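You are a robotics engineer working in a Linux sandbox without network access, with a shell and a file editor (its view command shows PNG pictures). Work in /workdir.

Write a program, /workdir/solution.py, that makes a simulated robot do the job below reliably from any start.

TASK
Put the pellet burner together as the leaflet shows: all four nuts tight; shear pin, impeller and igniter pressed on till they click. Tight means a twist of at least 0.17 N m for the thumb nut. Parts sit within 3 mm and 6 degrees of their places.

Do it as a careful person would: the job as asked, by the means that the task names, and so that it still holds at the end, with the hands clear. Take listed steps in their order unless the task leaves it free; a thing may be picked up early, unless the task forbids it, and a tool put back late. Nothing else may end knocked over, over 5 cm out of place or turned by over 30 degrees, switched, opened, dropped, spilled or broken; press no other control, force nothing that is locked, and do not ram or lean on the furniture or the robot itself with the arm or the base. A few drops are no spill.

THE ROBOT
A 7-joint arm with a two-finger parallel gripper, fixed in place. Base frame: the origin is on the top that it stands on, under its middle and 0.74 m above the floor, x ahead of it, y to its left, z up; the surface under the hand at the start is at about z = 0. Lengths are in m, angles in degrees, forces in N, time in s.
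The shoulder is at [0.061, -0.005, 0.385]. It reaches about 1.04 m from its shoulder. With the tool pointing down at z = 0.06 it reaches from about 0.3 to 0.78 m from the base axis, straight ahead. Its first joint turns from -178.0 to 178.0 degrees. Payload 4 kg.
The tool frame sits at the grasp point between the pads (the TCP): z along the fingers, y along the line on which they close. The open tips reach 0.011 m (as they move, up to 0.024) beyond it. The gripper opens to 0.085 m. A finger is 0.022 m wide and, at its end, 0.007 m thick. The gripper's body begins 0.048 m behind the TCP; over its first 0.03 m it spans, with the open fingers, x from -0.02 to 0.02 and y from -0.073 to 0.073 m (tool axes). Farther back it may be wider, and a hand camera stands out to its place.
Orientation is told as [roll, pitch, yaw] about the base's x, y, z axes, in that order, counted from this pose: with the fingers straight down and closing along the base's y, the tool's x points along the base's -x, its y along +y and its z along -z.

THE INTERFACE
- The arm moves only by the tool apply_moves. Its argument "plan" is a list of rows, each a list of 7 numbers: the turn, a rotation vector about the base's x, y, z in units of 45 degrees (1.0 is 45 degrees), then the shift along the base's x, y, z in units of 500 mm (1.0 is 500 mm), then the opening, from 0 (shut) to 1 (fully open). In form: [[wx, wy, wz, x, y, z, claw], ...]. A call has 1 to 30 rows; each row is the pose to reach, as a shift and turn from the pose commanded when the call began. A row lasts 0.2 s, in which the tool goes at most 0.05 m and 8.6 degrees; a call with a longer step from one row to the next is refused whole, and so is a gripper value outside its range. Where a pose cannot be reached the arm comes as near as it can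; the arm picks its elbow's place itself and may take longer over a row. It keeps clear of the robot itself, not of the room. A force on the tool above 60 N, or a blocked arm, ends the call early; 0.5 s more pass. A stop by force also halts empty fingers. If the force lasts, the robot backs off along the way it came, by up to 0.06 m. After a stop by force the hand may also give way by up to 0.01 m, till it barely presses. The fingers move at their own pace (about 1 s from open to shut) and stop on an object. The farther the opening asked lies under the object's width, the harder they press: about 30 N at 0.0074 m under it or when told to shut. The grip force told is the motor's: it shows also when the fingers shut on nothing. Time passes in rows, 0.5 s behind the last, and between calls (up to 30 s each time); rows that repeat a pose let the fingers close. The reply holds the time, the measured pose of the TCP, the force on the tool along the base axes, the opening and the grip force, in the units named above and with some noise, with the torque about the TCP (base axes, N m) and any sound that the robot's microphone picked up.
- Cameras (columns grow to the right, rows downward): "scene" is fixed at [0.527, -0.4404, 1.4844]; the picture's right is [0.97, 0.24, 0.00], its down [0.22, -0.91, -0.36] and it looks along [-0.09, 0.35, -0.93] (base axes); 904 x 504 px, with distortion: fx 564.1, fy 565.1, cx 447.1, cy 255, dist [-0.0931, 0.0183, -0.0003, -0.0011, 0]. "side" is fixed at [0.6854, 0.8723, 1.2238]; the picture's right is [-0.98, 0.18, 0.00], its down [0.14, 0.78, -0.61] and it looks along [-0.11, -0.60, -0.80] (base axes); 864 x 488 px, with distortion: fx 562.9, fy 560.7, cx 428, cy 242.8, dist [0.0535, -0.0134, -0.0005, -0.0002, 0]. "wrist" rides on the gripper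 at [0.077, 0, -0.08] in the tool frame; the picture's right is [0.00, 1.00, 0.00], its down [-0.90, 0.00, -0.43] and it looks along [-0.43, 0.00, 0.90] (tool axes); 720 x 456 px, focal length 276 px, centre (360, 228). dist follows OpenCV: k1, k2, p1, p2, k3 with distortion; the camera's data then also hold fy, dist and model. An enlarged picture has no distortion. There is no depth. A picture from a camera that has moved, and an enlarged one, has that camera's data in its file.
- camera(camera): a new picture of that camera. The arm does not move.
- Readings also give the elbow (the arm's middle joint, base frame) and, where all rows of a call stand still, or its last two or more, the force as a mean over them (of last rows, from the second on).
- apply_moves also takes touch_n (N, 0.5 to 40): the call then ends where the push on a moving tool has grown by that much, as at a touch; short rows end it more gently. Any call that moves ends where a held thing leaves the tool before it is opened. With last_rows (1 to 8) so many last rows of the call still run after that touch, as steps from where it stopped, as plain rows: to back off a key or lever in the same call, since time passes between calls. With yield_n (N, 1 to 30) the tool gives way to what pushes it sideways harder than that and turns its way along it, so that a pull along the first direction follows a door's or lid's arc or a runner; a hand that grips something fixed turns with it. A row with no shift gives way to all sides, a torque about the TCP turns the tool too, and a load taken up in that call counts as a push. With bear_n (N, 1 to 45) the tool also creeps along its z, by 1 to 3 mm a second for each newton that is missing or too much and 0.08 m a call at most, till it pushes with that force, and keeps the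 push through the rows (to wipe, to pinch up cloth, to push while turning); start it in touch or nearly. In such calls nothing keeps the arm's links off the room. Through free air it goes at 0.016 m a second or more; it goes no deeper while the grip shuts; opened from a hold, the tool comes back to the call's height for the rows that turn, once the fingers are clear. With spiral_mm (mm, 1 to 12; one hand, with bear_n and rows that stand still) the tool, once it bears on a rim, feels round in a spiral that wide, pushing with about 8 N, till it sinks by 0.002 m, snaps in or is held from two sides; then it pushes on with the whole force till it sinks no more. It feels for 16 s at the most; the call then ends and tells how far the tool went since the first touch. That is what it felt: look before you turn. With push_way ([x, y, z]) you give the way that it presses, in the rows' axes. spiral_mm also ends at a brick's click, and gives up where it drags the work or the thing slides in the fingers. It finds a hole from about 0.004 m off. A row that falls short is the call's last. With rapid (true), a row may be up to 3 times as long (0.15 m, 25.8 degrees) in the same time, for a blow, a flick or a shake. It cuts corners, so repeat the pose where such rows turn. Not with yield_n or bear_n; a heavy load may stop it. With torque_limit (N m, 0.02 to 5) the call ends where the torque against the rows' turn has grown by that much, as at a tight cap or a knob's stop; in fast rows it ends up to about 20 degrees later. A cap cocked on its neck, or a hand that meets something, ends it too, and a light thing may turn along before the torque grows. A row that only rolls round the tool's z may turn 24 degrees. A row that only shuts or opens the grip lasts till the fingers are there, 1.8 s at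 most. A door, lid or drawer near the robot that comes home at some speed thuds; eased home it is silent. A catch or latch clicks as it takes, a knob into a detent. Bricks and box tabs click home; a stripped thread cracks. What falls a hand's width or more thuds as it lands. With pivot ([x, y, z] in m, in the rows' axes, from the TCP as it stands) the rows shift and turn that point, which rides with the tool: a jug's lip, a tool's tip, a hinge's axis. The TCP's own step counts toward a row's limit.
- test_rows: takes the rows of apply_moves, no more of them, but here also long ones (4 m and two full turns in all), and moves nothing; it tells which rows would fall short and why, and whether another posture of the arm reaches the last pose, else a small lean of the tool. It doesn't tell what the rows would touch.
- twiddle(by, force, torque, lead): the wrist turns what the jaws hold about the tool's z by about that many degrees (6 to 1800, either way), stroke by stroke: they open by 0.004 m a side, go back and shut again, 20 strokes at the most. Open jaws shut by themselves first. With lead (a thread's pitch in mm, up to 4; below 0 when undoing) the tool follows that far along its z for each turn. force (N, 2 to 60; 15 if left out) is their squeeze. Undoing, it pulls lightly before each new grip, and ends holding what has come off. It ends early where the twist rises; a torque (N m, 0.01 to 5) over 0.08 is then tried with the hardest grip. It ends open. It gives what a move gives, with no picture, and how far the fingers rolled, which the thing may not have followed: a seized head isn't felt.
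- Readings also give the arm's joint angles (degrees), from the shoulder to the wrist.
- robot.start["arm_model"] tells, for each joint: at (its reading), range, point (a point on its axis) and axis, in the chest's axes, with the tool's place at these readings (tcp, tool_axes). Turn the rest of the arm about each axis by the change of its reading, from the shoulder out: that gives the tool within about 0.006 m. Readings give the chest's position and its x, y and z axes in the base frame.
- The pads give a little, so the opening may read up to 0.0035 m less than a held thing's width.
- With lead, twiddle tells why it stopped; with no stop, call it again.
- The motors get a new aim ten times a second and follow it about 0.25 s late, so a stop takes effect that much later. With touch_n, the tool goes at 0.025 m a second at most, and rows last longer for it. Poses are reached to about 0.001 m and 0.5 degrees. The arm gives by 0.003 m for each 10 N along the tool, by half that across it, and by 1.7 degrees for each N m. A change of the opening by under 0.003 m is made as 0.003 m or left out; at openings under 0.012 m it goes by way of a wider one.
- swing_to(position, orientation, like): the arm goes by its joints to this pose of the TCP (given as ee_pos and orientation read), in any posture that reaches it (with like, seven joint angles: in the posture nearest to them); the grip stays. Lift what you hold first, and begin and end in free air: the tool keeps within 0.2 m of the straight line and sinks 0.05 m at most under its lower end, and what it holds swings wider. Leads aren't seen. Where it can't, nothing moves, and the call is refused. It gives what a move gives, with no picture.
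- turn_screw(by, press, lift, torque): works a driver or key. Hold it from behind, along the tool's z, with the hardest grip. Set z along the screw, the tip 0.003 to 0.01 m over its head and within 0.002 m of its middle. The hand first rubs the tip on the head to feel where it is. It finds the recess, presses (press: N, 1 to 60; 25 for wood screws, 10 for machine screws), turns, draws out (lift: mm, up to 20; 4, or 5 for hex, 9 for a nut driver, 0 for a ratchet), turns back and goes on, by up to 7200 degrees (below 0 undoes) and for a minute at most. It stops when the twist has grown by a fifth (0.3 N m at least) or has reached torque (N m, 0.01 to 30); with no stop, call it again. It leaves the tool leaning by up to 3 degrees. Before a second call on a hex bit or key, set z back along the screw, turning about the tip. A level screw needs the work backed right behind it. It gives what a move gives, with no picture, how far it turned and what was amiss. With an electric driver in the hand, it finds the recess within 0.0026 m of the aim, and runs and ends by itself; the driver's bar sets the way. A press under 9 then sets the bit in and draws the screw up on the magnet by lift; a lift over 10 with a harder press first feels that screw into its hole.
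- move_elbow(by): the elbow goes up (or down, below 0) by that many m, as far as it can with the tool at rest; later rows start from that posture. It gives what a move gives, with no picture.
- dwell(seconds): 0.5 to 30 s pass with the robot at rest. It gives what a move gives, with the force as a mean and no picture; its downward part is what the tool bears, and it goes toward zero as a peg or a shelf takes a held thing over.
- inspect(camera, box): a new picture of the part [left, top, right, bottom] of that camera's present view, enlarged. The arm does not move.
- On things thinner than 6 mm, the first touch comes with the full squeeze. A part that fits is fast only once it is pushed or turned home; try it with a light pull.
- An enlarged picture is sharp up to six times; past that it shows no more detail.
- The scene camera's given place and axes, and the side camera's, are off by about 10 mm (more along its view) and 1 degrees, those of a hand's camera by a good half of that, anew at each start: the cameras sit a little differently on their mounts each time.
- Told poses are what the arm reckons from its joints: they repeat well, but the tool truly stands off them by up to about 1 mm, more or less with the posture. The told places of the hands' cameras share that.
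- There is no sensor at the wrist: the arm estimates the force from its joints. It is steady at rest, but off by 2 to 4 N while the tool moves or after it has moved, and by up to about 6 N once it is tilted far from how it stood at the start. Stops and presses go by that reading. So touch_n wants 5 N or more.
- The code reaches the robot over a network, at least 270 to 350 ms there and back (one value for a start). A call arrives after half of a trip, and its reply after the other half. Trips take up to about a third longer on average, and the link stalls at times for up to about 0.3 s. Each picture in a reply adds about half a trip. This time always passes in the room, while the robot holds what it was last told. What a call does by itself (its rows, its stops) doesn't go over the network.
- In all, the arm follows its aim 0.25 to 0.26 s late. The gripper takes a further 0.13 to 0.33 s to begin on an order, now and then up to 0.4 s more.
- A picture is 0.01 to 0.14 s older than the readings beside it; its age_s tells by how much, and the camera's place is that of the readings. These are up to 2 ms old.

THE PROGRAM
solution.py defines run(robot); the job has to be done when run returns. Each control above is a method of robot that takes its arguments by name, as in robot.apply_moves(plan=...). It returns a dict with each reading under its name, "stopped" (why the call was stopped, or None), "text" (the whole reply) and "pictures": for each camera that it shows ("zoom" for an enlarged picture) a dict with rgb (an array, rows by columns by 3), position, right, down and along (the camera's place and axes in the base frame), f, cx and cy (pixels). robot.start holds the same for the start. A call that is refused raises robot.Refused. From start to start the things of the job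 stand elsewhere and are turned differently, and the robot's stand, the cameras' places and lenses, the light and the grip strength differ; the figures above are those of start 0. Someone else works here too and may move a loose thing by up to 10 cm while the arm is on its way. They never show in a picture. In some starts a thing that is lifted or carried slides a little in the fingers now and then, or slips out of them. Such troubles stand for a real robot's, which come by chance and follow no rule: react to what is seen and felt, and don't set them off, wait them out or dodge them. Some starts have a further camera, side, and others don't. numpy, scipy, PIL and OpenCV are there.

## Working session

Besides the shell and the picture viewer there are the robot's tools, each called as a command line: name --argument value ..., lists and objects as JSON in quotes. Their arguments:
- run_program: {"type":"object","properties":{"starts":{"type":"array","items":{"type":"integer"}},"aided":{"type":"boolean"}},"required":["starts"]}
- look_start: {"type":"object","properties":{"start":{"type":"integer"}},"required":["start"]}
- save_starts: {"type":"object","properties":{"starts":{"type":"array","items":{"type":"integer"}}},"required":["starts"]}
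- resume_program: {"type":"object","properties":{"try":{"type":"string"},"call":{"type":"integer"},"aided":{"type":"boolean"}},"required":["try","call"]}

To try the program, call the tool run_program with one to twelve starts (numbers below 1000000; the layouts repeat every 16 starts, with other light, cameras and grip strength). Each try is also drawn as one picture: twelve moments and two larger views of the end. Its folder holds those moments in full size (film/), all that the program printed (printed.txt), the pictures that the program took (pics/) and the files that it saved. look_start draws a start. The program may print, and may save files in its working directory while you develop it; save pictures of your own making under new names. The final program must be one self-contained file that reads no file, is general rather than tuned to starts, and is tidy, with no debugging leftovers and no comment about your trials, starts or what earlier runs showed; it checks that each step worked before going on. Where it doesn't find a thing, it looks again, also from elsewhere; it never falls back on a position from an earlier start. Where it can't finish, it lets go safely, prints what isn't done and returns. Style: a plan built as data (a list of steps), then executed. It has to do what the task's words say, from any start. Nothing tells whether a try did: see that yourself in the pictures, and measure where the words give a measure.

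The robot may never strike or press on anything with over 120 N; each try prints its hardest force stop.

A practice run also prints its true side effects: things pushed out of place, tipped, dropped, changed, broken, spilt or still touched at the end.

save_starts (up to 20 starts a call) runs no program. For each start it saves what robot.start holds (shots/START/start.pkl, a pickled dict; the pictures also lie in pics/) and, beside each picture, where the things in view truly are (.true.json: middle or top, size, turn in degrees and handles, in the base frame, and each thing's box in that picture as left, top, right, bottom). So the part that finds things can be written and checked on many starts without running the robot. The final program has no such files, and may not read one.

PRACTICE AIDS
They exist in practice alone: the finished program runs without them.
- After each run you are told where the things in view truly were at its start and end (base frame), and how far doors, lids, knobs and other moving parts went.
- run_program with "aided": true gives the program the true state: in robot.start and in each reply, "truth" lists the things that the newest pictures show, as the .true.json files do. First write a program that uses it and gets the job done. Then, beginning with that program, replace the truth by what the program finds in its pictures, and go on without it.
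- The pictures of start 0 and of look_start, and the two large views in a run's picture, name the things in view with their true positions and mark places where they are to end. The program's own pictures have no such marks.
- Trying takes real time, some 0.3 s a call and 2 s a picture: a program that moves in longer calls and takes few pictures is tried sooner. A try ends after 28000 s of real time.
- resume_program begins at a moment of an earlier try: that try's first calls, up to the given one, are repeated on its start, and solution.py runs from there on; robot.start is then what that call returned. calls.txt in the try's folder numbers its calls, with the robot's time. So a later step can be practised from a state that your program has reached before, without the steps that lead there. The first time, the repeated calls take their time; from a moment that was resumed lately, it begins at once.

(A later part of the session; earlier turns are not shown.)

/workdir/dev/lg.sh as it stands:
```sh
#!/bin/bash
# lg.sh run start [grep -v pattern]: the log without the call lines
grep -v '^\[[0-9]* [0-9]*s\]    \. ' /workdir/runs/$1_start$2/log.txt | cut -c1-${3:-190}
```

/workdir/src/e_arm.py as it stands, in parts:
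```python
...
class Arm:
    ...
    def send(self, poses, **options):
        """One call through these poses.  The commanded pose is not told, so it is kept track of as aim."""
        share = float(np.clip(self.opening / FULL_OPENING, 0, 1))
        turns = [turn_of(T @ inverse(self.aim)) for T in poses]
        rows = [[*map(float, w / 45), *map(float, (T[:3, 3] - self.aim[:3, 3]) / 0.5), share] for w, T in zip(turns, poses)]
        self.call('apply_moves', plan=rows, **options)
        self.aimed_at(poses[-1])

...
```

```bash
cd /workdir; awk '/NUT height/{n++} n==1' runs/018_start12/log.txt | cut -c1-200 | head -100 | sed 's/apply_moves/am/; s/mean force.*//'
```

```text
[91 170s] NUT height 5.97 plain True stroke 150
[92 171s]    . am 1  p [ 318.8 -166.3  159.1] F [ 0. -1. -1.] Mz 0.02 w 35.2 g 0 q [-33  28   0 129  -1  25  -1]  
[93 176s]    . swing_to   p [ 318.9 -165.   158.7] F [ 1. -0.  0.] Mz -0.10 w 35.2 g 0 q [-33  27  -1 131   1  22  74]  
[94 177s]    . am 1  p [ 317.7 -164.5  133.9] F [ 0. -1.  1.] Mz 0.07 w 35.2 g 0 q [-33  31  -1 132   1  16  74]  
[95 178s]    . am 1  p [ 317.8 -164.5  134.2] F [ 0. -1.  1.] Mz 0.07 w 35.2 g 0 q [-33  31  -1 132   1  16  74]  
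[96 179s]    . am 1  p [ 318.7 -165.2  126.4] F [ 0. -0. -0.] Mz 0.07 w 35.2 g 0 q [-33  33  -1 132   2  15  74]  
[97 181s]    . am 5 {'touch_n': 6.0} p [ 318.5 -165.4  104.4] F [-1. -1.  1.] Mz 0.01 w 35.2 g 0 q [-33  36   0 133   2  10  73]  
[98 182s]    . am 1  p [ 318.3 -165.2  104.7] F [-1.  0.  2.] Mz 0.08 w 24.8 g 41 q [-33  36   0 133   2  11  73]  
[99 185s]    . am 7  p [ 318.1 -165.4  104.5] F [-3. -2. -1.] Mz -0.02 w 24.8 g 40 q [ -7  40  35 134 -65  24 -10]  
[100 187s]    . am 1  p [ 318.1 -165.4  104.5] F [ 1. -0. -1.] Mz -0.04 w 33.6 g 0 q [ -7  40  35 134 -65  24 -10]  
[101 191s]    . am 19  p [ 319.7 -164.7  103. ] F [ 0. -1. -2.] Mz 0.04 w 33.6 g 0 q [-30  37   3 133 -10  10  85]  
[102 193s]    . am 1  p [ 319.3 -164.2  103. ] F [-1.  2.  1.] Mz 0.07 w 23.2 g 40 q [-30  37   3 133 -10  10  85]  
[103 196s]    . am 7  p [ 317.5 -166.5  102.8] F [-5. -3. -1.] Mz -0.08 w 23.2 g 41 q [ -1  44  45 134 -70  31  -4]  
[104 197s]    . am 1  p [ 317.5 -166.5  102.8] F [ 0.  0. -1.] Mz -0.07 w 33.9 g 0 q [ -1  44  45 134 -70  31  -4]  
[105 202s]    . am 19  p [ 320.3 -163.9  103.5] F [-0.  0. -2.] Mz -0.13 w 33.9 g 0 q [-24  37  11 134 -32  12 108]  
[106 204s]    . am 1  p [ 319.8 -163.7  103.5] F [-2.  2. -2.] Mz -0.13 w 24.8 g 41 q [-24  37  11 134 -32  12 107]  
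[107 206s]    . am 7  p [ 317.4 -167.   103.5] F [-6. -6.  1.] Mz 0.01 w 24.8 g 41 q [  9  52  62 135 -77  46   3]  
[108 208s]    . am 1  p [ 317.5 -167.1  103.5] F [ 1. -0.  0.] Mz 0.03 w 33.6 g 0 q [  9  52  62 135 -77  45   4]  
[109 213s]    . am 19  p [ 321.  -162.   102.8] F [ 1.  0. -2.] Mz 0.08 w 33.6 g 0 q [ -4  41  38 134 -66  26 141]  
[110 214s]    . am 1  p [ 321.3 -162.1  102.9] F [ 1.  0. -2.] Mz 0.06 w 24.8 g 41 q [ -4  42  38 134 -66  26 141]  
[111 218s]    . am 7  p [ 318.  -166.1  103. ] F [-4. -8. -1.] Mz 0.07 w 23.2 g 41 q [ 10  53  62 135 -76  45   2]  
[112 220s]    . am 1  p [ 318.  -166.1  103. ] F [ 2.  0. -0.] Mz -0.20 w 34.4 g 0 q [ 10  53  62 135 -76  45   2]  
[113 224s]    . am 19  p [ 322.1 -160.6  101.5] F [0. 0. 1.] Mz -0.06 w 33.9 g 0 q [ -4  42  37 134 -66  25 140]  
[114 226s]    . am 1  p [ 322.6 -161.1  101.8] F [ 3. -2. -0.] Mz 0.00 w 24.8 g 41 q [ -4  42  37 134 -66  25 140]  
[115 229s]    . am 7  p [ 317.4 -167.5  101.8] F [ -8. -14.  -0.] Mz -0.06 w 23.2 g 41 q [ 10  54  63 135 -77  46   3]  
[116 231s]    . am 1  p [ 317.3 -167.6  101.8] F [-0. -1. -0.] Mz -0.10 w 33.9 g 0 q [ 10  54  63 135 -77  46   3]  
[117 236s]    . am 19  p [ 322.7 -157.6  102.4] F [ 1. -1. -1.] Mz -0.11 w 33.9 g 0 q [ -3  42  38 134 -66  26 140]  
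[118 237s]    . am 1  p [ 324.5 -159.   102.8] F [ 2. -2. -0.] Mz -0.02 w 24.8 g 41 q [ -3  42  38 134 -66  25 140]  
[119 241s]    . am 7  p [ 317.  -168.9  102.9] F [-12. -18.   1.] Mz 0.09 w 23.2 g 41 q [ 12  54  63 135 -77  45   2]  
[120 242s]    . am 1  p [ 317.  -169.   102.9] F [ 1.  0. -1.] Mz 0.01 w 33.9 g 0 q [ 12  54  63 135 -77  45   2]  
[121 247s]    . am 20  p [ 325.3 -153.9  100.5] F [ 1. -1. -1.] Mz 0.05 w 33.9 g 0 q [ -1  42  38 134 -65  25 136]  
[122 249s]    . am 1  p [ 327.7 -156.9  101. ] F [ 5. -5. -1.] Mz 0.02 w 23.7 g 41 q [ -2  42  38 134 -65  25 137]  
[123 252s]    . am 7  p [ 316.7 -169.8  102.3] F [-14. -25.   4.] Mz -0.06 w 23.2 g 41 q [ 12  53  62 135 -78  42   1]  
[124 254s]    . am 1  p [ 316.7 -169.8  102.2] F [1. 0. 0.] Mz -0.10 w 33.9 g 0 q [ 12  53  62 135 -78  42   1]  
[125 259s]    . am 20  p [ 327.1 -149.1   99.8] F [ 2. -2. -0.] Mz -0.09 w 33.9 g 0 q [ -3  41  34 133 -60  23 130]  
[126 260s]    . am 1  p [ 330.5 -145.1  100.2] F [ 7.  7. -1.] Mz 0.01 w 0.0 g 31 q [ -3  41  33 133 -60  23 130]  
[127 264s]    . am 7  p [ 330.4 -145.   100.2] F [ 6.  6. -1.] Mz -0.01 w 0.0 g 30 q [ 14  54  62 134 -75  45  -3]  
[128 266s]    . am 1  p [ 330.5 -144.8  100. ] F [ 0.  0. -1.] Mz -0.04 w 33.9 g 0 q [ 14  54  61 134 -75  45  -3]  
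[129 270s]    . am 20  p [ 315.3 -169.   100.4] F [-0.  1. -1.] Mz 0.01 w 33.9 g 0 q [-10  41  34 135 -70  24 147]  
[130 272s]    . am 1  p [ 314.5 -168.4  100.5] F [-2.  2.  1.] Mz -0.05 w 24.3 g 41 q [-10  41  34 135 -69  24 146]  
[131 275s]    . am 7  p [ 319.  -161.7  100.3] F [ 7. 12. -1.] Mz -0.10 w 23.2 g 40 q [  5  51  58 135 -78  44   6]  
[132 277s]    . am 1  p [ 319.  -161.6  100.3] F [ 0. -1. -0.] Mz -0.04 w 33.9 g 0 q [  5  51  57 135 -78  44   6]  
[133 282s]    . am 19  p [ 314.7 -172.6   99.8] F [ 1. -1. -1.] Mz -0.02 w 33.9 g 0 q [ -8  42  37 134 -70  26 147]  
[134 283s]    . am 1  p [ 312.7 -170.    99.8] F [-2.  4. -0.] Mz 0.09 w 24.8 g 41 q [ -8  42  37 135 -69  26 146]  
[135 287s]    . am 7  p [ 318.6 -163.5   98.9] F [ 8. 15. -0.] Mz -0.03 w 23.2 g 40 q [  6  53  60 134 -76  47   4]  
[136 289s]    . am 1  p [ 318.7 -163.5   98.9] F [-1.  0. -0.] Mz -0.07 w 33.9 g 0 q [  6  53  60 134 -76  47   4]  
[137 293s]    . am 20  p [ 315.1 -173.9  101.3] F [ 1. -0.  0.] Mz -0.03 w 33.9 g 0 q [ -5  44  44 134 -71  32 150]  
[138 295s]    . am 1  p [ 312.3 -171.   101. ] F [-3.  5.  1.] Mz 0.00 w 24.3 g 40 q [ -5  44  44 134 -71  32 149]  
[139 298s]    . am 7  p [ 319.4 -160.8  101.1] F [ 8. 20.  1.] Mz 0.00 w 23.2 g 41 q [  7  55  64 134 -77  53   6]  
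[140 300s]    . am 1  p [ 319.5 -160.7  101.1] F [-1. -1. -0.] Mz 0.02 w 33.9 g 0 q [  7  55  64 134 -77  52   6]  
[141 305s]    . am 20  p [ 313.8 -176.3   99. ] F [-0.  2.  1.] Mz -0.07 w 34.4 g 1 q [ -1  48  52 135 -77  39 156]  
[142 306s]    . am 1  p [ 309.5 -173.    98.7] F [-6.  8.  1.] Mz 0.08 w 23.2 g 41 q [ -1  48  52 136 -77  39 157]  
[143 310s]    . am 7  p [ 318.8 -161.4   98.2] F [10. 26.  0.] Mz -0.01 w 22.7 g 40 q [  7  57  65 134 -79  55   9]  
[144 312s]    . am 1  p [ 318.8 -161.3   98.2] F [-0. -0.  0.] Mz -0.03 w 33.9 g 0 q [  7  56  65 134 -79  54   9]  
[145 316s]    . am 20  p [ 312.4 -178.5   99.7] F [-2.  5. -1.] Mz 0.05 w 34.4 g 3 q [  0  50  55 134 -76  43 155]  
[146 318s]    . am 1  p [ 308.6 -174.5   99.8] F [-9. 10.  2.] Mz 0.09 w 23.2 g 41 q [  0  50  55 134 -75  43 155]  
[147 319s]    . am 1  p [ 307.8 -173.6   99.7] F [-10.  12.   4.] Mz 0.26 w 23.2 g 41 q [  1  50  56 135 -76  44 151]  
[148 320s]    . am 1  p [ 306.9 -172.7   99.7] F [-11.  13.   5.] Mz 0.20 w 23.7 g 40 q [  1  50  56 135 -76  44 145]  
[149 321s]    . am 1  p [ 306.5 -171.3  100. ] F [-12.  15.   5.] Mz 0.31 w 23.7 g 40 q [  2  51  57 135 -76  44 139]  
[150 322s]    . am 1  p [ 306.  -170.4   99.5] F [-14.  17.   6.] Mz 0.34 w 23.7 g 41 q [  2  51  57 135 -76  45 134]  
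[151 323s]    . am 1  p [ 305.8 -169.3   99.7] F [-14.  18.   6.] Mz 0.25 w 23.7 g 40 q [  3  52  59 135 -76  46 128]  
[152 324s]    . am 1  p [ 305.5 -168.    99.6] F [-14.  21.   3.] Mz 0.28 w 23.7 g 41 q [  3  52  59 135 -76  47 122]  
[153 325s]    . am 1  p [ 305.6 -167.    99.6] F [-15.  23.   6.] Mz 0.28 w 23.7 g 41 q [  3  52  60 135 -76  47 116]  
[154 326s]    . am 1  p [ 305.5 -165.7   99.6] F [-15.  25.   6.] Mz 0.20 w 23.7 g 40 q [  4  53  60 135 -76  48 111]  
[155 327s]    . am 1  p [ 305.8 -164.3   99.5] F [-14.  27.   6.] Mz 0.36 w 23.7 g 41 q [  4  53  60 135 -75  48 104]  
[156 328s]    . am 1  p [ 306.1 -163.    99.4] F [-12.  28.   4.] Mz 0.29 w 23.7 g 41 q [  5  54  62 135 -76  50  99]  
[157 329s]    . am 1  p [ 306.7 -162.4   99.5] F [-11.  31.   5.] Mz 0.33 w 23.7 g 40 q [  5  54  62 135 -76  50  93]  
[158 330s]    . am 1  p [ 307.8 -161.6   99.4] F [-8. 31.  3.] Mz 0.24 w 23.7 g 40 q [  5  54  62 134 -76  51  87]  
[159 331s]    . am 1  p [ 310.2 -161.3   98.9] F [-5. 33.  4.] Mz 0.21 w 23.7 g 41 q [  6  54  62 134 -76  51  81]  
[160 332s]    . am 1  p [ 311.6 -161.3   98.6] F [-2. 33.  3.] Mz 0.21 w 23.2 g 41 q [  6  55  64 134 -76  52  75]  
[161 333s]    . am 1  p [ 312.6 -161.1   98.8] F [-1. 32.  4.] Mz 0.18 w 23.2 g 41 q [  6  56  64 134 -76  53  69]  
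[162 334s]    . am 1  p [ 313.5 -161.1   98.7] F [ 1. 34.  1.] Mz 0.21 w 23.2 g 41 q [  6  56  64 134 -76  53  64]  
[163 335s]    . am 1  p [ 314.4 -161.2   98.7] F [ 2. 31.  0.] Mz 0.19 w 23.7 g 41 q [  6  56  64 134 -76  54  58]  
[164 336s]    . am 1  p [ 314.9 -161.    98.7] F [ 3. 31. -1.] Mz 0.11 w 23.7 g 41 q [  7  57  65 134 -77  55  52]  
[165 337s]    . am 1  p [ 315.5 -161.2   98.7] F [ 4. 32.  3.] Mz 0.11 w 23.2 g 41 q [  7  57  66 133 -76  56  46]  
[166 338s]    . am 1  p [ 316.2 -161.2   98.8] F [ 6. 29. -1.] Mz 0.10 w 23.2 g 41 q [  7  57  66 133 -76  56  41]  
[167 339s]    . am 1  p [ 316.9 -161.6   98.7] F [ 4. 30. -1.] Mz 0.09 w 23.2 g 40 q [  7  58  66 133 -76  57  35]  
[168 340s]    . am 1  p [ 317.4 -161.7   98.7] F [ 6. 30.  0.] Mz 0.02 w 23.2 g 41 q [  7  58  67 133 -77  58  30]  
[169 341s]    . am 1  p [ 317.8 -161.8   98.4] F [ 8. 29.  1.] Mz 0.04 w 22.7 g 40 q [  7  58  67 133 -77  58  25]  
[170 342s]    . am 1  p [ 318.2 -162.1   98.3] F [ 8. 29. -1.] Mz 0.01 w 22.7 g 41 q [  7  59  68 133 -78  58  19]  
[171 343s]    . am 1  p [ 318.6 -162.7   98.4] F [ 9. 26. -0.] Mz 0.02 w 22.7 g 41 q [  7  59  68 133 -78  59  14]  
[172 344s]    . am 1  p [ 318.6 -163.6   98.3] F [ 9. 29. -1.] Mz -0.01 w 22.7 g 41 q [  7  60  69 133 -78  60   8]  
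[172 344s] CURVE from 1799 deg step 6 M0 0.09: 0.26 0.20+ 0.31+ 0.34+ 0.25+ 0.28+ 0.28+ 0.20+ 0.36+ 0.29+ 0.33+ 0.24+ 0.21+ 0.21 0.18 0.21 0.19+ 0.11+ 0.11 0.10 0.09 0.02 0.04 0.01 0.02 -0.01
[173 345s]    . am 1  p [ 314.2 -181.6   99.8] F [-0. -0. -1.] Mz -0.02 w 33.9 g 0 q [  7  60  70 133 -78  58   8]  
[173 345s]    released by 0.01
[174 350s]    . am 20  p [ 318.3 -164.9   98.7] F [-1.  1. -2.] Mz 0.02 w 33.9 g 0 q [  7  51  58 135 -77  42 153]  
[175 352s]    . am 1  p [ 318.3 -164.9   98.8] F [-1.  1. -1.] Mz -0.02 w 24.0 g 40 q [  7  51  58 135 -77  42 153]  
[176 353s]    . am 1  p [ 318.3 -165.    98.5] F [2. 0. 0.] Mz -0.01 w 23.2 g 41 q [  7  52  58 135 -77  43 147]  
[177 354s]    . am 1  p [ 318.4 -165.    98.5] F [ 1.  0. -1.] Mz -0.08 w 23.2 g 40 q [  7  52  58 135 -77  43 142]  
[178 356s]    . am 1  p [ 318.4 -165.1   98.5] F [ 0. -1. -0.] Mz 0.00 w 23.2 g 41 q [  8  53  60 135 -78  44 136]  
[179 357s]    . am 1  p [ 318.4 -165.2   98.5] F [ 2. -1.  0.] Mz -0.11 w 23.2 g 41 q [  8  53  60 135 -78  45 131]  
[180 358s]    . am 1  p [ 318.4 -165.2   98.5] F [ 0. -1. -5.] Mz -0.04 w 23.2 g 41 q [  8  53  60 135 -78  45 125]  
[181 359s]    . am 1  p [ 318.5 -165.2   98.5] F [ 0. -1. -4.] Mz -0.04 w 23.2 g 41 q [  8  53  61 135 -78  46 120]  
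[182 360s]    . am 1  p [ 318.5 -165.3   98.5] F [-2. -3. -5.] Mz -0.01 w 23.2 g 41 q [  9  54  62 135 -78  47 114]  
[183 361s]    . am 1  p [ 318.5 -165.4   98.5] F [-0. -2. -4.] Mz -0.06 w 23.2 g 41 q [  9  54  62 135 -78  47 108]  
[184 362s]    . am 1  p [ 318.5 -165.4   98.5] F [-1. -4. -6.] Mz 0.00 w 23.2 g 41 q [  9  55  63 135 -78  48 102]  
[185 363s]    . am 1  p [ 318.5 -165.4   98.5] F [-0. -3. -7.] Mz 0.06 w 23.2 g 41 q [ 10  55  63 135 -78  48  97]  
[186 364s]    . am 1  p [ 318.7 -165.3   98.5] F [-0. -4. -5.] Mz -0.03 w 23.2 g 40 q [ 10  55  64 135 -79  49  91]  
[187 365s]    . am 1  p [ 318.6 -165.4   98.5] F [ 0. -3. -5.] Mz 0.05 w 23.2 g 41 q [ 10  56  64 135 -79  49  86]  
[188 366s]    . am 1  p [ 318.6 -165.4   98.5] F [ 1. -3. -4.] Mz 0.01 w 23.2 g 41 q [ 10  56  65 135 -79  50  80]  
```

```bash
cd /workdir; awk '/NUT height/{n++} n==2' runs/018_start11/log.txt | cut -c1-330 | head -66 | sed 's/apply_moves/am/; s/mean force[^|]*//'; grep -n "def nut_model" -A12 src/c_parts.py; grep -n "def fan_model" -A22 src/c_parts.py
```

```text
[359 609s] NUT height 5.40 plain True stroke 150
[360 611s]    . am 1  p [ 502.7 -194.1  158.8] F [0. 1. 1.] Mz -0.04 w 34.8 g 0 q [-24  41   0  97   0  42  -2]  
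[361 616s]    . swing_to   p [ 502.9 -193.4  158.4] F [1. 0. 2.] Mz 0.07 w 34.8 g 0 q [-24  41  -1  98   1  42  74]  
[362 617s]    . am 1  p [ 501.2 -193.6  134.3] F [0. 1. 1.] Mz 0.08 w 34.8 g 0 q [-24  43   0  98   0  38  76]  
[363 618s]    . am 1  p [ 501.5 -193.3  134.6] F [0. 1. 1.] Mz 0.08 w 34.8 g 0 q [-24  43   0  98   0  38  76]  
[364 619s]    . am 1  p [ 502.  -193.3  126.9] F [1. 1. 1.] Mz 0.13 w 34.8 g 0 q [-24  44   0  99   0  38  76]  
[365 621s]    . am 5 {'touch_n': 6.0} p [ 501.8 -192.9  104.2] F [ 0. -0.  2.] Mz 0.22 w 34.8 g 0 q [-24  47   0  99   0  34  75]  
[366 623s]    . am 1  p [ 502.2 -193.6  104.6] F [ 2. -2.  2.] Mz 0.22 w 24.8 g 44 q [-24  47   0  99   0  34  75]  
[367 626s]    . am 7  p [ 501.9 -194.1  104.3] F [ 3. -3.  2.] Mz 0.15 w 24.5 g 44 q [  8  58  54 101 -58  54 -27]  
[368 627s]    . am 1  p [ 501.7 -193.1  104.3] F [-0. -0.  2.] Mz 0.05 w 33.3 g 0 q [  8  58  54 100 -58  54 -28]  
[369 632s]    . am 19  p [ 502.7 -193.2  104.1] F [ 0. -1. -0.] Mz 0.04 w 33.3 g 0 q [-12  48  19 100 -24  36  95]  
[370 634s]    . am 1  p [ 502.6 -193.2  104.1] F [-2. -1.  0.] Mz 0.01 w 23.2 g 44 q [-12  48  19 100 -24  37  95]  
[371 637s]    . am 7  p [ 502.  -194.3  103.6] F [-3. -4.  1.] Mz 0.10 w 23.2 g 44 q [ 11  61  60 101 -63  58 -25]  
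[372 638s]    . am 1  p [ 503.1 -193.   103.5] F [ 1.  0. -0.] Mz 0.06 w 34.0 g 0 q [ 11  61  60 101 -63  58 -24]  
[373 643s]    . am 19  p [ 502.3 -193.5  103.5] F [2. 0. 1.] Mz 0.00 w 34.0 g 0 q [ -6  49  28 100 -34  39 104]  
[374 645s]    . am 1  p [ 502.5 -193.4  103.6] F [2. 0. 1.] Mz -0.01 w 24.8 g 44 q [ -6  49  28 100 -34  39 104]  
[375 648s]    . am 7  p [ 502.  -194.   103.4] F [-2. -2.  2.] Mz 0.05 w 24.8 g 44 q [ 15  68  70 101 -70  68 -20]  
[376 650s]    . am 1  p [ 502.1 -193.9  103.5] F [1. 1. 1.] Mz 0.04 w 33.5 g 0 q [ 15  68  70 101 -70  68 -20]  
[377 654s]    . am 19  p [ 501.8 -192.7  102.7] F [1. 1. 1.] Mz -0.08 w 33.5 g 0 q [  4  55  46 100 -51  48 118]  
[378 656s]    . am 1  p [ 502.3 -193.   102.8] F [ 2. -1.  0.] Mz -0.03 w 24.8 g 43 q [  4  55  46 100 -52  48 118]  
[379 660s]    . am 7  p [ 501.9 -194.5  102.4] F [ 2. -3.  0.] Mz 0.01 w 24.8 g 44 q [ 15  69  71 101 -71  68 -19]  
[380 661s]    . am 1  p [ 501.8 -194.6  102.3] F [1. 2. 0.] Mz 0.02 w 33.5 g 0 q [ 15  69  71 101 -71  68 -19]  
[381 666s]    . am 19  p [ 502.8 -191.6  103.3] F [1. 0. 0.] Mz -0.15 w 33.5 g 0 q [  6  56  49 100 -54  50 119]  
[382 668s]    . am 1  p [ 503.  -192.3  102.9] F [ 2. -4.  1.] Mz -0.06 w 23.2 g 44 q [  6  56  49 100 -54  50 119]  
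[383 671s]    . am 7  p [ 501.9 -194.9  102.5] F [ 1. -5.  1.] Mz 0.08 w 23.2 g 44 q [ 15  70  72 101 -72  69 -19]  
[384 673s]    . am 1  p [ 501.9 -194.8  102.4] F [2. 1. 1.] Mz 0.08 w 34.0 g 0 q [ 15  69  72 101 -72  69 -19]  
[385 678s]    . am 19  p [ 502.4 -191.8  102.6] F [ 0. -1.  0.] Mz -0.05 w 34.0 g 0 q [  7  57  50 100 -55  51 120]  
[386 680s]    . am 1  p [ 503.1 -192.3  102.7] F [ 1. -2.  0.] Mz -0.05 w 24.8 g 44 q [  7  57  50 100 -55  51 120]  
[387 683s]    . am 7  p [ 502.3 -193.   102.7] F [ 1. -4.  2.] Mz 0.01 w 23.2 g 44 q [ 16  70  73 101 -73  70 -19]  
[388 685s]    . am 1  p [ 502.7 -191.2  102. ] F [1. 0. 1.] Mz 0.06 w 34.0 g 0 q [ 15  70  73 101 -72  71 -19]  
[389 690s]    . am 19  p [ 502.9 -192.1  101.8] F [-1. -1. -0.] Mz 0.04 w 34.0 g 0 q [  8  58  52 100 -57  53 122]  
[390 691s]    . am 1  p [ 503.  -192.6  101.9] F [1. 0. 2.] Mz 0.01 w 24.8 g 44 q [  8  58  52 100 -57  53 122]  
[391 695s]    . am 7  p [ 501.9 -194.8  101.8] F [ 0. -3.  0.] Mz -0.02 w 24.8 g 44 q [ 16  71  74 101 -73  71 -19]  
[392 696s]    . am 1  p [ 502.5 -192.9  101.7] F [-0. -1.  1.] Mz -0.02 w 33.5 g 0 q [ 16  71  74 101 -73  71 -19]  
[393 701s]    . am 19  p [ 502.4 -192.5  102. ] F [0. 0. 1.] Mz -0.01 w 33.5 g 0 q [  8  58  54 101 -58  54 123]  
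[394 703s]    . am 1  p [ 503.  -192.9  101.3] F [ 2. -2.  2.] Mz 0.04 w 24.8 g 43 q [  8  58  54 101 -59  54 123]  
[395 706s]    . am 7  p [ 501.8 -194.9  100.8] F [ 2. -5.  1.] Mz 0.03 w 24.5 g 44 q [ 16  72  75 101 -74  72 -18]  
[396 708s]    . am 1  p [ 501.8 -194.9  100.8] F [2. 0. 1.] Mz 0.01 w 33.5 g 0 q [ 16  72  75 101 -74  72 -18]  
[397 713s]    . am 19  p [ 502.6 -191.7  101.5] F [-0.  0.  1.] Mz 0.09 w 33.5 g 0 q [ 10  60  57 101 -61  56 124]  
[398 714s]    . am 1  p [ 503.3 -192.1  101.6] F [ 3. -1.  0.] Mz 0.09 w 23.2 g 44 q [ 10  60  57 101 -61  56 124]  
[399 718s]    . am 7  p [ 501.8 -195.6  101.1] F [ 0. -5.  0.] Mz 0.01 w 23.2 g 44 q [ 16  73  76 101 -75  73 -18]  
[400 720s]    . am 1  p [ 501.8 -195.6  101.1] F [0. 1. 0.] Mz 0.03 w 34.0 g 0 q [ 16  73  76 101 -75  73 -18]  
[401 725s]    . am 19  p [ 502.8 -189.1  100.2] F [ 1.  1. -0.] Mz -0.03 w 34.0 g 0 q [ 11  61  58 101 -62  57 125]  
[402 727s]    . am 1  p [ 504.5 -190.6  100.8] F [ 4. -1.  1.] Mz 0.04 w 24.8 g 44 q [ 11  61  58 101 -62  57 124]  
[403 730s]    . am 7  p [ 502.3 -194.5  100.4] F [-2. -6.  1.] Mz 0.09 w 23.2 g 44 q [ 17  73  77 101 -75  74 -18]  
[404 732s]    . am 1  p [ 502.3 -194.6  100.4] F [-1.  1.  1.] Mz 0.07 w 34.0 g 0 q [ 17  73  77 101 -75  74 -18]  
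[405 737s]    . am 19  p [ 502.7 -188.    99.7] F [2. 0. 1.] Mz 0.05 w 34.0 g 0 q [ 11  61  59 101 -63  57 125]  
[406 738s]    . am 1  p [ 504.7 -190.1  100.4] F [ 4. -2.  2.] Mz 0.00 w 23.2 g 44 q [ 11  61  59 101 -63  57 125]  
[407 742s]    . am 7  p [ 501.2 -197.3  100.5] F [  2. -13.  -0.] Mz -0.02 w 23.2 g 44 q [ 17  74  78 102 -76  74 -17]  
[408 744s]    . am 1  p [ 501.2 -197.4  100.4] F [ 0.  1. -0.] Mz -0.04 w 34.0 g 0 q [ 17  74  78 102 -76  74 -18]  
[409 749s]    . am 19  p [ 503.8 -183.4   99.6] F [1. 1. 2.] Mz 0.03 w 34.0 g 0 q [ 13  62  60 101 -63  58 125]  
[410 750s]    . am 1  p [ 508.2 -185.7  100.8] F [ 7. -5. -0.] Mz -0.02 w 23.2 g 45 q [ 13  62  60 101 -63  58 124]  
[411 754s]    . am 7  p [ 500.9 -199.   101.5] F [ -0. -22.   0.] Mz 0.00 w 23.2 g 44 q [ 18  74  79 102 -76  73 -18]  
[412 756s]    . am 1  p [ 500.8 -199.1  101.4] F [1. 0. 0.] Mz -0.01 w 34.0 g 0 q [ 18  74  79 102 -76  73 -18]  
[413 761s]    . am 20  p [ 506.  -178.9   97.8] F [ 2. -3.  1.] Mz 0.02 w 34.5 g 1 q [ 14  63  61 101 -63  58 124]  
[414 763s]    . am 1  p [ 510.2 -171.5   98.5] F [1. 1. 0.] Mz 0.08 w 0.0 g 31 q [ 14  62  60 101 -63  58 124] STOP | stopped in row 1: the held thing left the tool; the commanded pose is now the measured one
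[415 765s]    . twiddle  {'by': 80, 'force': 15, 'torque': 0.3, 'lead': 1.0} p [ 510.2 -171.7   98.5] F [1. 2. 0.] Mz 0.08 w 0.0 g 31 q [ 14  62  60 101 -63  58 124] STOP | fingers rolled: 0.0 | strokes: 0 | stopped: the jaws are shut, and hold nothing
[415 765s] TWIDDLE the jaws are shut, and hold nothing 0.0 0 [ 14.3  62.3  60.2 100.7 -63.   58.1 124.1] 0.0984862061592337
[416 767s]    . am 1  p [ 510.  -171.8   98.6] F [1. 0. 2.] Mz 0.06 w 34.0 g 0 q [ 14  62  60 101 -63  58 124]  
[417 769s]    . am 1  p [ 510.3 -171.3   98.6] F [2. 2. 2.] Mz 0.05 w 0.0 g 35 q [ 14  62  60 101 -63  58 124]  
[418 770s]    . am 1  p [ 511.  -171.5   98.4] F [ 3. -1.  1.] Mz 0.07 w 0.0 g 35 q [ 14  62  60 101 -63  58 122]  
[419 771s]    . am 1  p [ 510.2 -171.4   98.9] F [ 3. -0.  1.] Mz 0.04 w 0.0 g 35 q [ 14  62  60 101 -63  58 121]  
[420 772s]    . am 1  p [ 510.6 -171.5   98.9] F [3. 4. 2.] Mz 0.04 w 0.0 g 36 q [ 15  63  61 100 -63  59 118]  
[421 773s]    . am 1  p [ 510.9 -171.6   98.8] F [4. 2. 1.] Mz 0.03 w 0.0 g 35 q [ 15  63  61 100 -64  59 116]  
[422 774s]    . am 1  p [ 510.9 -171.6   98.8] F [3. 1. 1.] Mz -0.01 w 0.0 g 35 q [ 15  63  61 101 -64  59 115]  
[423 775s]    . am 1  p [ 510.1 -171.3   98.8] F [3. 2. 1.] Mz -0.03 w 0.0 g 36 q [ 15  63  61 101 -64  59 113]  
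53:def nut_model():
54-    return Model([cylinder(6.6, 0, 11.8, colour='yellow', show='fs'), cylinder(12.6, 11.8, 23, colour='yellow', n=12),
55-                  line(circle(2.8, n=12), 23)])
56-
57-
58-def bearing_model():
59-    return Model([box(-5.9, 5.9, -15, 15, 0, 12, 'white'), box(-5.9, 5.9, -15, -6.9, 12, 27.6, 'white', 'st'),
60-                  box(-5.9, 5.9, 6.9, 15, 12, 27.6, 'white', 'st')])
61-
62-
63-def motor_model():
64-    coupling = [box(21.4, 56, -10, 10, 5.8, 12.5, 'grey', 'fs'), line(circle(3.3, 43.1, 0, 12), 12.5)]
65-    for side in (-1, 1):
37:def fan_model():
38-    return Model([box(-30, 30, -30, 30, 0, 25, 'dark'), line(circle(26.9, n=32), 25),
39-                  cylinder(9.8, 24, 25.2, colour='blue', show='t')] + corner_holes(25))
40-
41-
42-def guard_model():
43-    rings = [line(circle(r), 6.8) for r in (21.4, 18.8, 14.4, 11.7)]
44-    return Model([box(-30, 30, -30, 30, 0, 6.8, 'blue', 'fs'), line(square(30), 8)] + rings + corner_holes(8))
45-
46-
47-def pot_model():
48-    return Model([cylinder(27.9, 0, 5, show='f', n=32, top=31.1), cylinder(31.1, 5, 59.3, 0, 0, 'dark', 'st', 32),
49-                  line(circle(28, n=32), 59.3), box(-12, 12, -74.2, 74.2, 45, 48, 'dark', 'ft')]
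50-                 + [line(circle(3.6, 0, y, 12), 48) for y in (-62.3, 62.3)])
51-
52-
53-def nut_model():
54-    return Model([cylinder(6.6, 0, 11.8, colour='yellow', show='fs'), cylinder(12.6, 11.8, 23, colour='yellow', n=12),
55-                  line(circle(2.8, n=12), 23)])
56-
57-
58-def bearing_model():
59-    return Model([box(-5.9, 5.9, -15, 15, 0, 12, 'white'), box(-5.9, 5.9, -15, -6.9, 12, 27.6, 'white', 'st'),
```

```bash
cd /workdir; cat runs/01[4-8]*/log.txt | grep '    \. ' | sed 's/.* q \[[^]]*\]//; s/mean force: \[[^]]*\]//; s/[0-9.]\+/N/g' | sort | uniq -c | sort -rn | head -30 | cut -c1-330; grep -h "g 4[0-9]\|g 2[0-9]" runs/018_start13/log.txt | head -2 | cut -c1-150; for k in 0 1 4 7 11 12 13 14; do grep -h " w 2[34]\.[0-9] g [1-9]" runs/018_start$k/log.txt | sed 's/.* w \([0-9.]*\) g \([0-9]*\).*/\1/' | sort -n | uniq -c | awk '{printf "%s:%s ", $2, $1}'; grep -h " w 2[34]\.[0-9] g [1-9]" runs/018_start$k/log.txt | head -1 | sed 's/.* g \([0-9]*\).*/ grip \1/'; done
```

```text
  10512   
    252  STOP stopped in row N: touch
    100  STOP stopped in row N: the torque grew by the amount asked; the commanded pose is now the measured one
     43    | fingers rolled: N | strokes: N
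     21  STOP heard: snap | stopped in row N: touch
     18   out of reach, approached as far as the arm can: row N (row N: joint N at its end (N is at the shoulder); short by N m and N degrees)
     10  STOP stopped in row N: the held thing left the tool; the commanded pose is now the measured one
      6  STOP  | fingers rolled: N | strokes: N | stopped: the twist at the wrist rose to the torque asked for
      4  STOP heard: thud | stopped: the held thing left the tool; the commanded pose is now the measured one
      3   heard: snap
      2  STOP heard: thud | stopped in row N: the held thing left the tool; the commanded pose is now the measured one
      2  STOP  | stopped in row N: the held thing left the tool; the commanded pose is now the measured one
      2    | heard: thud
      1  STOP  | the tool went since the first touch: [-N, N, -N] | stopped in row N: it sank and bears again, or is held from two sides; the commanded pose is now the measured one
      1  STOP  | fingers rolled: N | strokes: N | stopped: the jaws are shut, and hold nothing
      1   out of reach, approached as far as the arm can: row N (row N: the arm would meet the robot's body; short by N m and N degrees)
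      1   out of reach, approached as far as the arm can: row N (row N: joint N at its end (N is at the shoulder); short by N m and N degrees) | heard: thud
      1    | the tool went since the first touch: [-N, -N, -N]
      1    | heard: thud, thud
[50 115s]    . apply_moves 1  p [656.1 -77.6  66.8] F [ 1. -1.  0.] Mz 0.13 w 60.8 g 43 q [-7 61  0 71  0 48 25]  mean force: [1.19, -1.26, 0.16]
[51 118s]    . apply_moves 11 {'touch_n': 16.0} p [656.2 -77.5 119. ] F [ 2. -1. -2.] Mz -0.04 w 60.8 g 43 q [-7 56  0 70  0 53 25]  
23.0:139 23.7:48 24.0:17 24.3:14  grip 30
23.0:86 23.8:22 24.1:19 24.5:51 24.8:106  grip 42
23.2:56 23.6:17 24.0:15 24.4:35 24.8:161  grip 25
23.2:72 23.6:23 23.9:28 24.3:39 24.7:139  grip 30
23.2:118 23.5:12 24.0:11 24.5:20 24.8:64  grip 44
23.2:149 23.7:26 24.0:5 24.3:22 24.8:78  grip 41
23.0:86 23.8:22 24.1:21 24.5:44 24.8:114  grip 44
23.0:82 23.8:22 24.1:30 24.5:37 24.8:119  grip 30
```

```bash
cd /workdir; grep -h -A2 "out of reach" runs/01[4-8]*/log.txt | cut -c1-260 | sed 's/apply_moves/am/; s/mean force[^|]*//; s/approached as far as the arm can//' | head -60
```

```text
[216 435s]    . am 11 {'touch_n': 16.0} p [ 165.1 -510.1  359. ] F [ 1. -0. -1.] Mz -0.33 w 17.6 g 34 q [-63  57  23  35   4 117  42]  out of reach, : row 3 (row 3: joint 6 at its end (1 is at the shoulder); short by 0.
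[216 435s] PRINT pin: there is no free way
[217 440s]    . am 11 {'touch_n': 16.0} p [ 165.5 -510.7  365.1] F [ 0. -0. -0.] Mz -0.33 w 17.6 g 34 q [-63  56  22  34   4 118  43]  out of reach, : row 2 (row 2: joint 6 at its end (1 is at the shoulder); short by 0.
[217 440s] PRINT pin: there is no free way
[218 446s]    . am 11 {'touch_n': 16.0} p [ 165.5 -511.1  370.6] F [ 0.  1. -1.] Mz -0.25 w 17.6 g 34 q [-63  56  23  34   4 118  43]  out of reach, : row 2 (row 2: joint 6 at its end (1 is at the shoulder); short by 0.
[218 446s] PRINT pin: there is no free way
[219 451s]    . am 11 {'touch_n': 16.0} p [ 166.3 -511.7  376.5] F [-1.  0. -1.] Mz -0.26 w 17.6 g 33 q [-63  55  23  34   4 118  43]  out of reach, : row 2 (row 2: joint 6 at its end (1 is at the shoulder); short by 0.
[219 451s] PRINT pin: there is no free way
[220 456s]    . am 11 {'touch_n': 16.0} p [ 166.1 -511.5  382.9] F [-0.  1. -1.] Mz -0.23 w 17.6 g 34 q [-62  54  23  34   4 118  43]  out of reach, : row 2 (row 2: joint 6 at its end (1 is at the shoulder); short by 0.
[220 456s] PRINT pin: there is no free way
[221 461s]    . am 11 {'touch_n': 16.0} p [ 166.4 -511.8  389.1] F [-0.  1. -0.] Mz -0.33 w 17.6 g 33 q [-62  54  23  35   4 117  43]  out of reach, : row 2 (row 2: joint 6 at its end (1 is at the shoulder); short by 0.
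[221 461s] PRINT pin: there is no free way
[221 461s] PRINT Stopped, as the pin could not be fitted. Not fitted: pin, cover, igniter, spreader, funnel.
[222 466s]    . am 11 {'touch_n': 16.0} p [ 167.1 -511.9  395.3] F [ 0. -1. -0.] Mz -0.31 w 17.6 g 34 q [-62  53  23  34   5 118  44]  out of reach, : row 2 (row 2: joint 6 at its end (1 is at the shoulder); short by 0.
[223 470s]    . am 1  p [ 167.  -512.   394.8] F [-0.  0. -2.] Mz -0.19 w 27.2 g 0 q [-62  53  23  35   5 117  43]  | heard: thud, thud
[224 471s]    . am 2  p [ 167.9 -512.6  396.9] F [-0.  0. -1.] Mz -0.22 w 27.2 g 0 q [-61  53  28  34   1 118  45]  out of reach, : row 1 (row 1: joint 6 at its end (1 is at the shoulder); short by 0.008 m and 0.0 degre
[225 472s]    . am 3  p [ 167.8 -512.6  400.8] F [ 1.  1. -0.] Mz -0.23 w 27.2 g 0 q [-61  53  28  34   1 118  45]  out of reach, : row 1 (row 1: joint 6 at its end (1 is at the shoulder); short by 0.036 m and 0.0 degre
[225 472s] END rss 367 cpu 98
--
[253 518s]    . am 11 {'touch_n': 16.0} p [103.  466.1 608.9] F [ 0. -2.  1.] Mz -0.12 w 17.7 g 34 q [ 85  26  -2  34   3 118 -55]  out of reach, : row 11 (row 11: joint 6 at its end (1 is at the shoulder); short by 0.0
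[253 518s] PRINT pin: there is no room to lay the pin down
[254 522s]    . am 11 {'touch_n': 16.0} p [103.1 464.5 613.1] F [-0. -1.  2.] Mz -0.15 w 17.7 g 34 q [ 86  26   1  34   1 118 -54]  out of reach, : row 2 (row 2: joint 6 at its end (1 is at the shoulder); short by 0.006
[254 522s] PRINT pin: there is no room to lay the pin down
[255 526s]    . am 11 {'touch_n': 16.0} p [102.8 463.5 616.9] F [-1. -1.  1.] Mz -0.17 w 17.7 g 34 q [ 86  25   1  34   1 118 -54]  out of reach, : row 2 (row 2: joint 6 at its end (1 is at the shoulder); short by 0.006
[255 526s] PRINT pin: there is no room to lay the pin down
[255 526s] PRINT Stopped, as the pin could not be fitted. Not fitted: pin, impeller.
[256 529s]    . am 11 {'touch_n': 16.0} p [103.  463.4 620. ] F [-1. -0.  1.] Mz -0.04 w 17.7 g 34 q [ 86  25   1  34   1 118 -54]  out of reach, : row 2 (row 2: joint 6 at its end (1 is at the shoulder); short by 0.006
[257 533s]    . am 1  p [102.9 463.3 620. ] F [-0. -0.  0.] Mz -0.06 w 28.4 g 0 q [ 86  25   1  34   1 117 -54]  | heard: thud
[258 534s]    . am 2  p [102.7 461.6 622.1] F [-0. -0.  1.] Mz -0.08 w 28.4 g 0 q [ 86  24   1  34   1 118 -54]  out of reach, : row 1 (row 1: joint 6 at its end (1 is at the shoulder); short by 0.008 m and 0.0 degrees)
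[259 536s]    . am 3  p [102.9 461.7 623. ] F [-0.  0.  1.] Mz -0.15 w 28.4 g 0 q [ 86  25   1  34   1 118 -54]  out of reach, : row 1 (row 1: the arm would meet the robot's body; short by 0.038 m and 0.0 degrees)
[259 536s] END rss 377 cpu 102
--
[126 240s]    . am 20  p [468.1 346.4  76.6] F [1. 1. 2.] Mz -0.01 w 74.0 g 0 q [ 31  92  -2  11 -16 118 154]  out of reach, : row 9 (row 9: joint 6 at its end (1 is at the shoulder); short by 0.003 m and 4.0 degrees)
[127 242s]    . am 14  p [464.8 346.6  76.3] F [-0.  1.  1.] Mz 0.16 w 74.0 g 0 q [ 30  93 -18  10  -1 118 154]  out of reach, : row 1 (row 1: joint 6 at its end (1 is at the shoulder); short by 0.004 m and 5.0 degrees)
[128 243s]    . am 14 {'touch_n': 6.0} p [463.6 346.1  75.8] F [-1.  2.  1.] Mz 0.24 w 74.0 g 0 q [ 31  92 -18  12   0 117 155]  out of reach, : row 1 (row 1: joint 6 at its end (1 is at the shoulder); short by 0.003 m 
[129 246s]    . am 1  p [464.1 346.3  76.8] F [-1.  2.  3.] Mz 0.14 w 26.4 g 35 q [ 31  92 -18  12   0 117 155]  
[130 247s]    . am 1  p [463.8 346.   76.1] F [-0.  1.  0.] Mz 0.08 w 74.4 g 0 q [ 31  92 -18  11   0 117 155]  
[131 248s]    . am 14  p [461.8 346.3  76.2] F [-0.  2.  0.] Mz 0.06 w 74.4 g 0 q [ 31  92 -17  12   0 117 156]  out of reach, : row 1 (row 1: joint 6 at its end (1 is at the shoulder); short by 0.004 m and 6.0 degrees)
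[131 248s] PRINT fan: the fingers did not close on the fan
[131 248s] FIT fan snap 131
--
[132 251s]    . am 6  p [457.3 343.2 182.5] F [ 1.  0. -0.] Mz 0.02 w 74.4 g 0 q [ 28  80 -24  24   4 118 152]  out of reach, : row 3 (row 3: joint 6 at its end (1 is at the shoulder); short by 0.028 m and 1.0 degrees)
[133 266s]    . swing_to   p [428.9 412.8 343.8] F [2. 2. 1.] Mz -0.09 w 74.4 g 0 q [  68   58    0   43   40  109 -125]  
[134 268s]    . am 6  p [428.2 411.9 105.7] F [2. 2. 1.] Mz -0.14 w 74.4 g 0 q [  68   76    0   49   37   91 -140]  
```

```bash
cd /workdir; dev/lg.sh 017 2 200 | head -40; grep -n "REFUSED" runs/01[4-8]*/log.txt | cut -c1-300 | head
```

```text
[12 34s] set_up (336.4 11.6 60.0 | [0. 0.] -45.1) mount [-2.81 -0.77 11.  ] [-0.27 -0.34 -0.46] cpu 2
[46 103s] refit fan 1.19 (142.7 263.2 -0.5 | [ 0.2 -0.1] 36.9) d[-1.54 -1.22  0.93] r[-0.89  2.2  -0.63] vs-truth [-0.34 -1.86 -0.87] yaw -0 tilt 0 
[49 108s] refit auger 1.20 (534.4 62.9 18.9 | [14.6 -0.6] 132.1) d[-0.79 -2.31  1.83] r[-8.88 10.93 -0.01] vs-truth [-1.13 -1.81  0.76] yaw 0 tilt 15 
[52 117s] refit bearing 1.17 (36.5 233.8 0.1 | [-0.1  0.1] 11.6) d[ 0.43  0.59 -0.29] r[0.12 0.32 0.25] vs-truth [-0.48 -1.22 -0.13] yaw -0 tilt 0 
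[52 117s] survey stations 5 nut:1.06 nut:1.04 nut:1.03 stand:0.99 igniter:1.00 pin:1.00 spreader:0.99 cover:0.96 rest:0.96 funnel:0.95 motor:0.93 guard:0.90 pot:0.90 nut:0.88 impeller:0.84 fan:1.19 au
[52 117s] FIT fan snap 52
[52 117s] choose == fan hold (2.7 -0.0 28.8 | [  0. -12.] 180.0) w 60 cost 1.0 open 74 
[56 128s] refit fan 1.09 (142.5 263.1 -0.4 | [-0.2  0.3] 37.0) d[-0.2  -0.08  0.11] r[-0.49  0.11  0.07] vs-truth [-0.52 -1.83 -0.77] yaw -0 tilt 0 
[61 138s] PRINT fan: the fingers did not close on the fan
[61 138s] FIT fan snap 61
[61 138s] choose == fan hold (2.7 -0.0 28.8 | [  0. -12.] 180.0) w 60 cost 1.0 open 74 
[64 141s] refit fan 0.05 (142.5 263.1 -0.4 | [-0.2  0.3] 37.0) d[0. 0. 0.] r[0. 0. 0.] vs-truth [ 8.48 77.17 -0.77] yaw 7 tilt 0 
[71 146s] refit cover 1.01 (107.1 363.2 -0.5 | [-0.3 -0.5] 56.5) d[ 0.01  0.28 -0.54] r[ 0.16  0.09 -0.09] vs-truth [-0.14 -1.88 -1.08] yaw -0 tilt 0 
[71 146s] refit guard 0.89 (-3.7 297.8 0.3 | [0.4 0.7] 54.5) d[ 0.32  0.3  -0.25] r[ 0.01 -0.29  0.06] vs-truth [-0.7  -2.18 -0.34] yaw 0 tilt 0 
[71 146s] refit impeller 0.89 (312.5 270.4 0.3 | [-0.3  0.1] 20.6) d[ 0.43 -0.09 -0.6 ] r[-0.23  0.25 -0.22] vs-truth [-0.53 -2.53  0.31] yaw -0 tilt 0 
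[71 146s] refit bearing 0.94 (35.9 233.3 0.1 | [-0.  -0.3] 11.4) d[-0.6  -0.43  0.02] r[ 0.08 -0.32 -0.19] vs-truth [-1.15 -1.67 -0.11] yaw -1 tilt 0 
[71 146s] look_round [142.48 263.17  12.23] 
[71 146s] PRINT fan: the fan was not where it had been
[71 146s] FIT fan snap 71
[71 146s] choose == fan hold (-4.0 2.0 -2.7 | [-162.3    4.    58.7] 5.0) w 60 cost 4.4 open 78 
[76 157s] refit fan 1.24 (133.8 185.1 25.0 | [-180.    -0.    -0.3] -149.5) d[0.28 2.   1.53] r[0.2  0.11 0.13] vs-truth [-0.23 -0.88 -0.59] yaw 0 tilt 0 
[81 169s] gauge d[ 0.    1.35 -0.57] r[ 3.79 -0.32 -3.9 ] m [0.73 0.94] vs-truth [-0.04 -1.07  0.57] yaw 1 tilt 0 
[83 175s] REFUSED swing_to it found no way there; nothing moved
[88 187s] sink by 28.0 -> -29.6 off [-327.04  404.17] 
[91 190s] refit fan 1.26 (38.4 472.6 29.7 | [ 87.4  55.5 -87. ] -35.7) d[ 0.02 -0.24 -0.72] r[-0.47 -0.01 -0.6 ] vs-truth [ 0.37 -1.54 -0.33] yaw 24 tilt 90 
[91 190s] lay_aside  
[91 190s] choose == fan hold (-10.8 0.0 14.1 | [137.9  -0.  115.7] 180.0) w 60 cost 3.7 open 74 cpu 2
[91 190s] PRINT fan: there is no free way
[91 190s] FIT fan snap 91
[91 190s] choose == fan hold (-10.8 0.0 14.1 | [137.9  -0.  115.7] 180.0) w 60 cost 3.7 open 74 
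[91 190s] PRINT fan: there is no free way
[91 190s] FIT fan snap 91
[91 190s] choose == fan hold (-10.8 0.0 14.1 | [137.9  -0.  115.7] 180.0) w 60 cost 3.7 open 74 cpu 2
[91 190s] PRINT fan: there is no free way
[91 190s] FIT fan snap 91
[91 190s] choose == fan hold (-10.8 0.0 14.1 | [137.9  -0.  115.7] 180.0) w 60 cost 3.7 open 74 cpu 2
[91 190s] PRINT fan: there is no free way
[91 190s] FIT fan snap 91
[91 190s] choose == fan hold (-10.8 0.0 14.1 | [137.9  -0.  115.7] 180.0) w 60 cost 3.7 open 74 
[91 190s] PRINT fan: there is no free way
runs/014_start8/log.txt:20:[39 64s] REFUSED swing_to it found no way there; nothing moved
runs/016_start1/log.txt:394:[392 823s] REFUSED apply_moves row 1 steps farther than a row can; nothing moved
runs/016_start5/log.txt:231:[225 421s] REFUSED swing_to it found no way there; nothing moved
runs/016_start8/log.txt:21:[38 62s] REFUSED swing_to it found no way there; nothing moved
runs/017_start10/log.txt:748:[713 1621s] REFUSED swing_to it found no way there; nothing moved
runs/017_start2/log.txt:71:[83 175s] REFUSED swing_to it found no way there; nothing moved
runs/017_start6/log.txt:21:[39 68s] REFUSED swing_to it found no way there; nothing moved
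runs/017_start9/log.txt:20:[38 63s] REFUSED swing_to it found no way there; nothing moved
runs/018_start4/log.txt:20:[38 63s] REFUSED swing_to it found no way there; nothing moved
```

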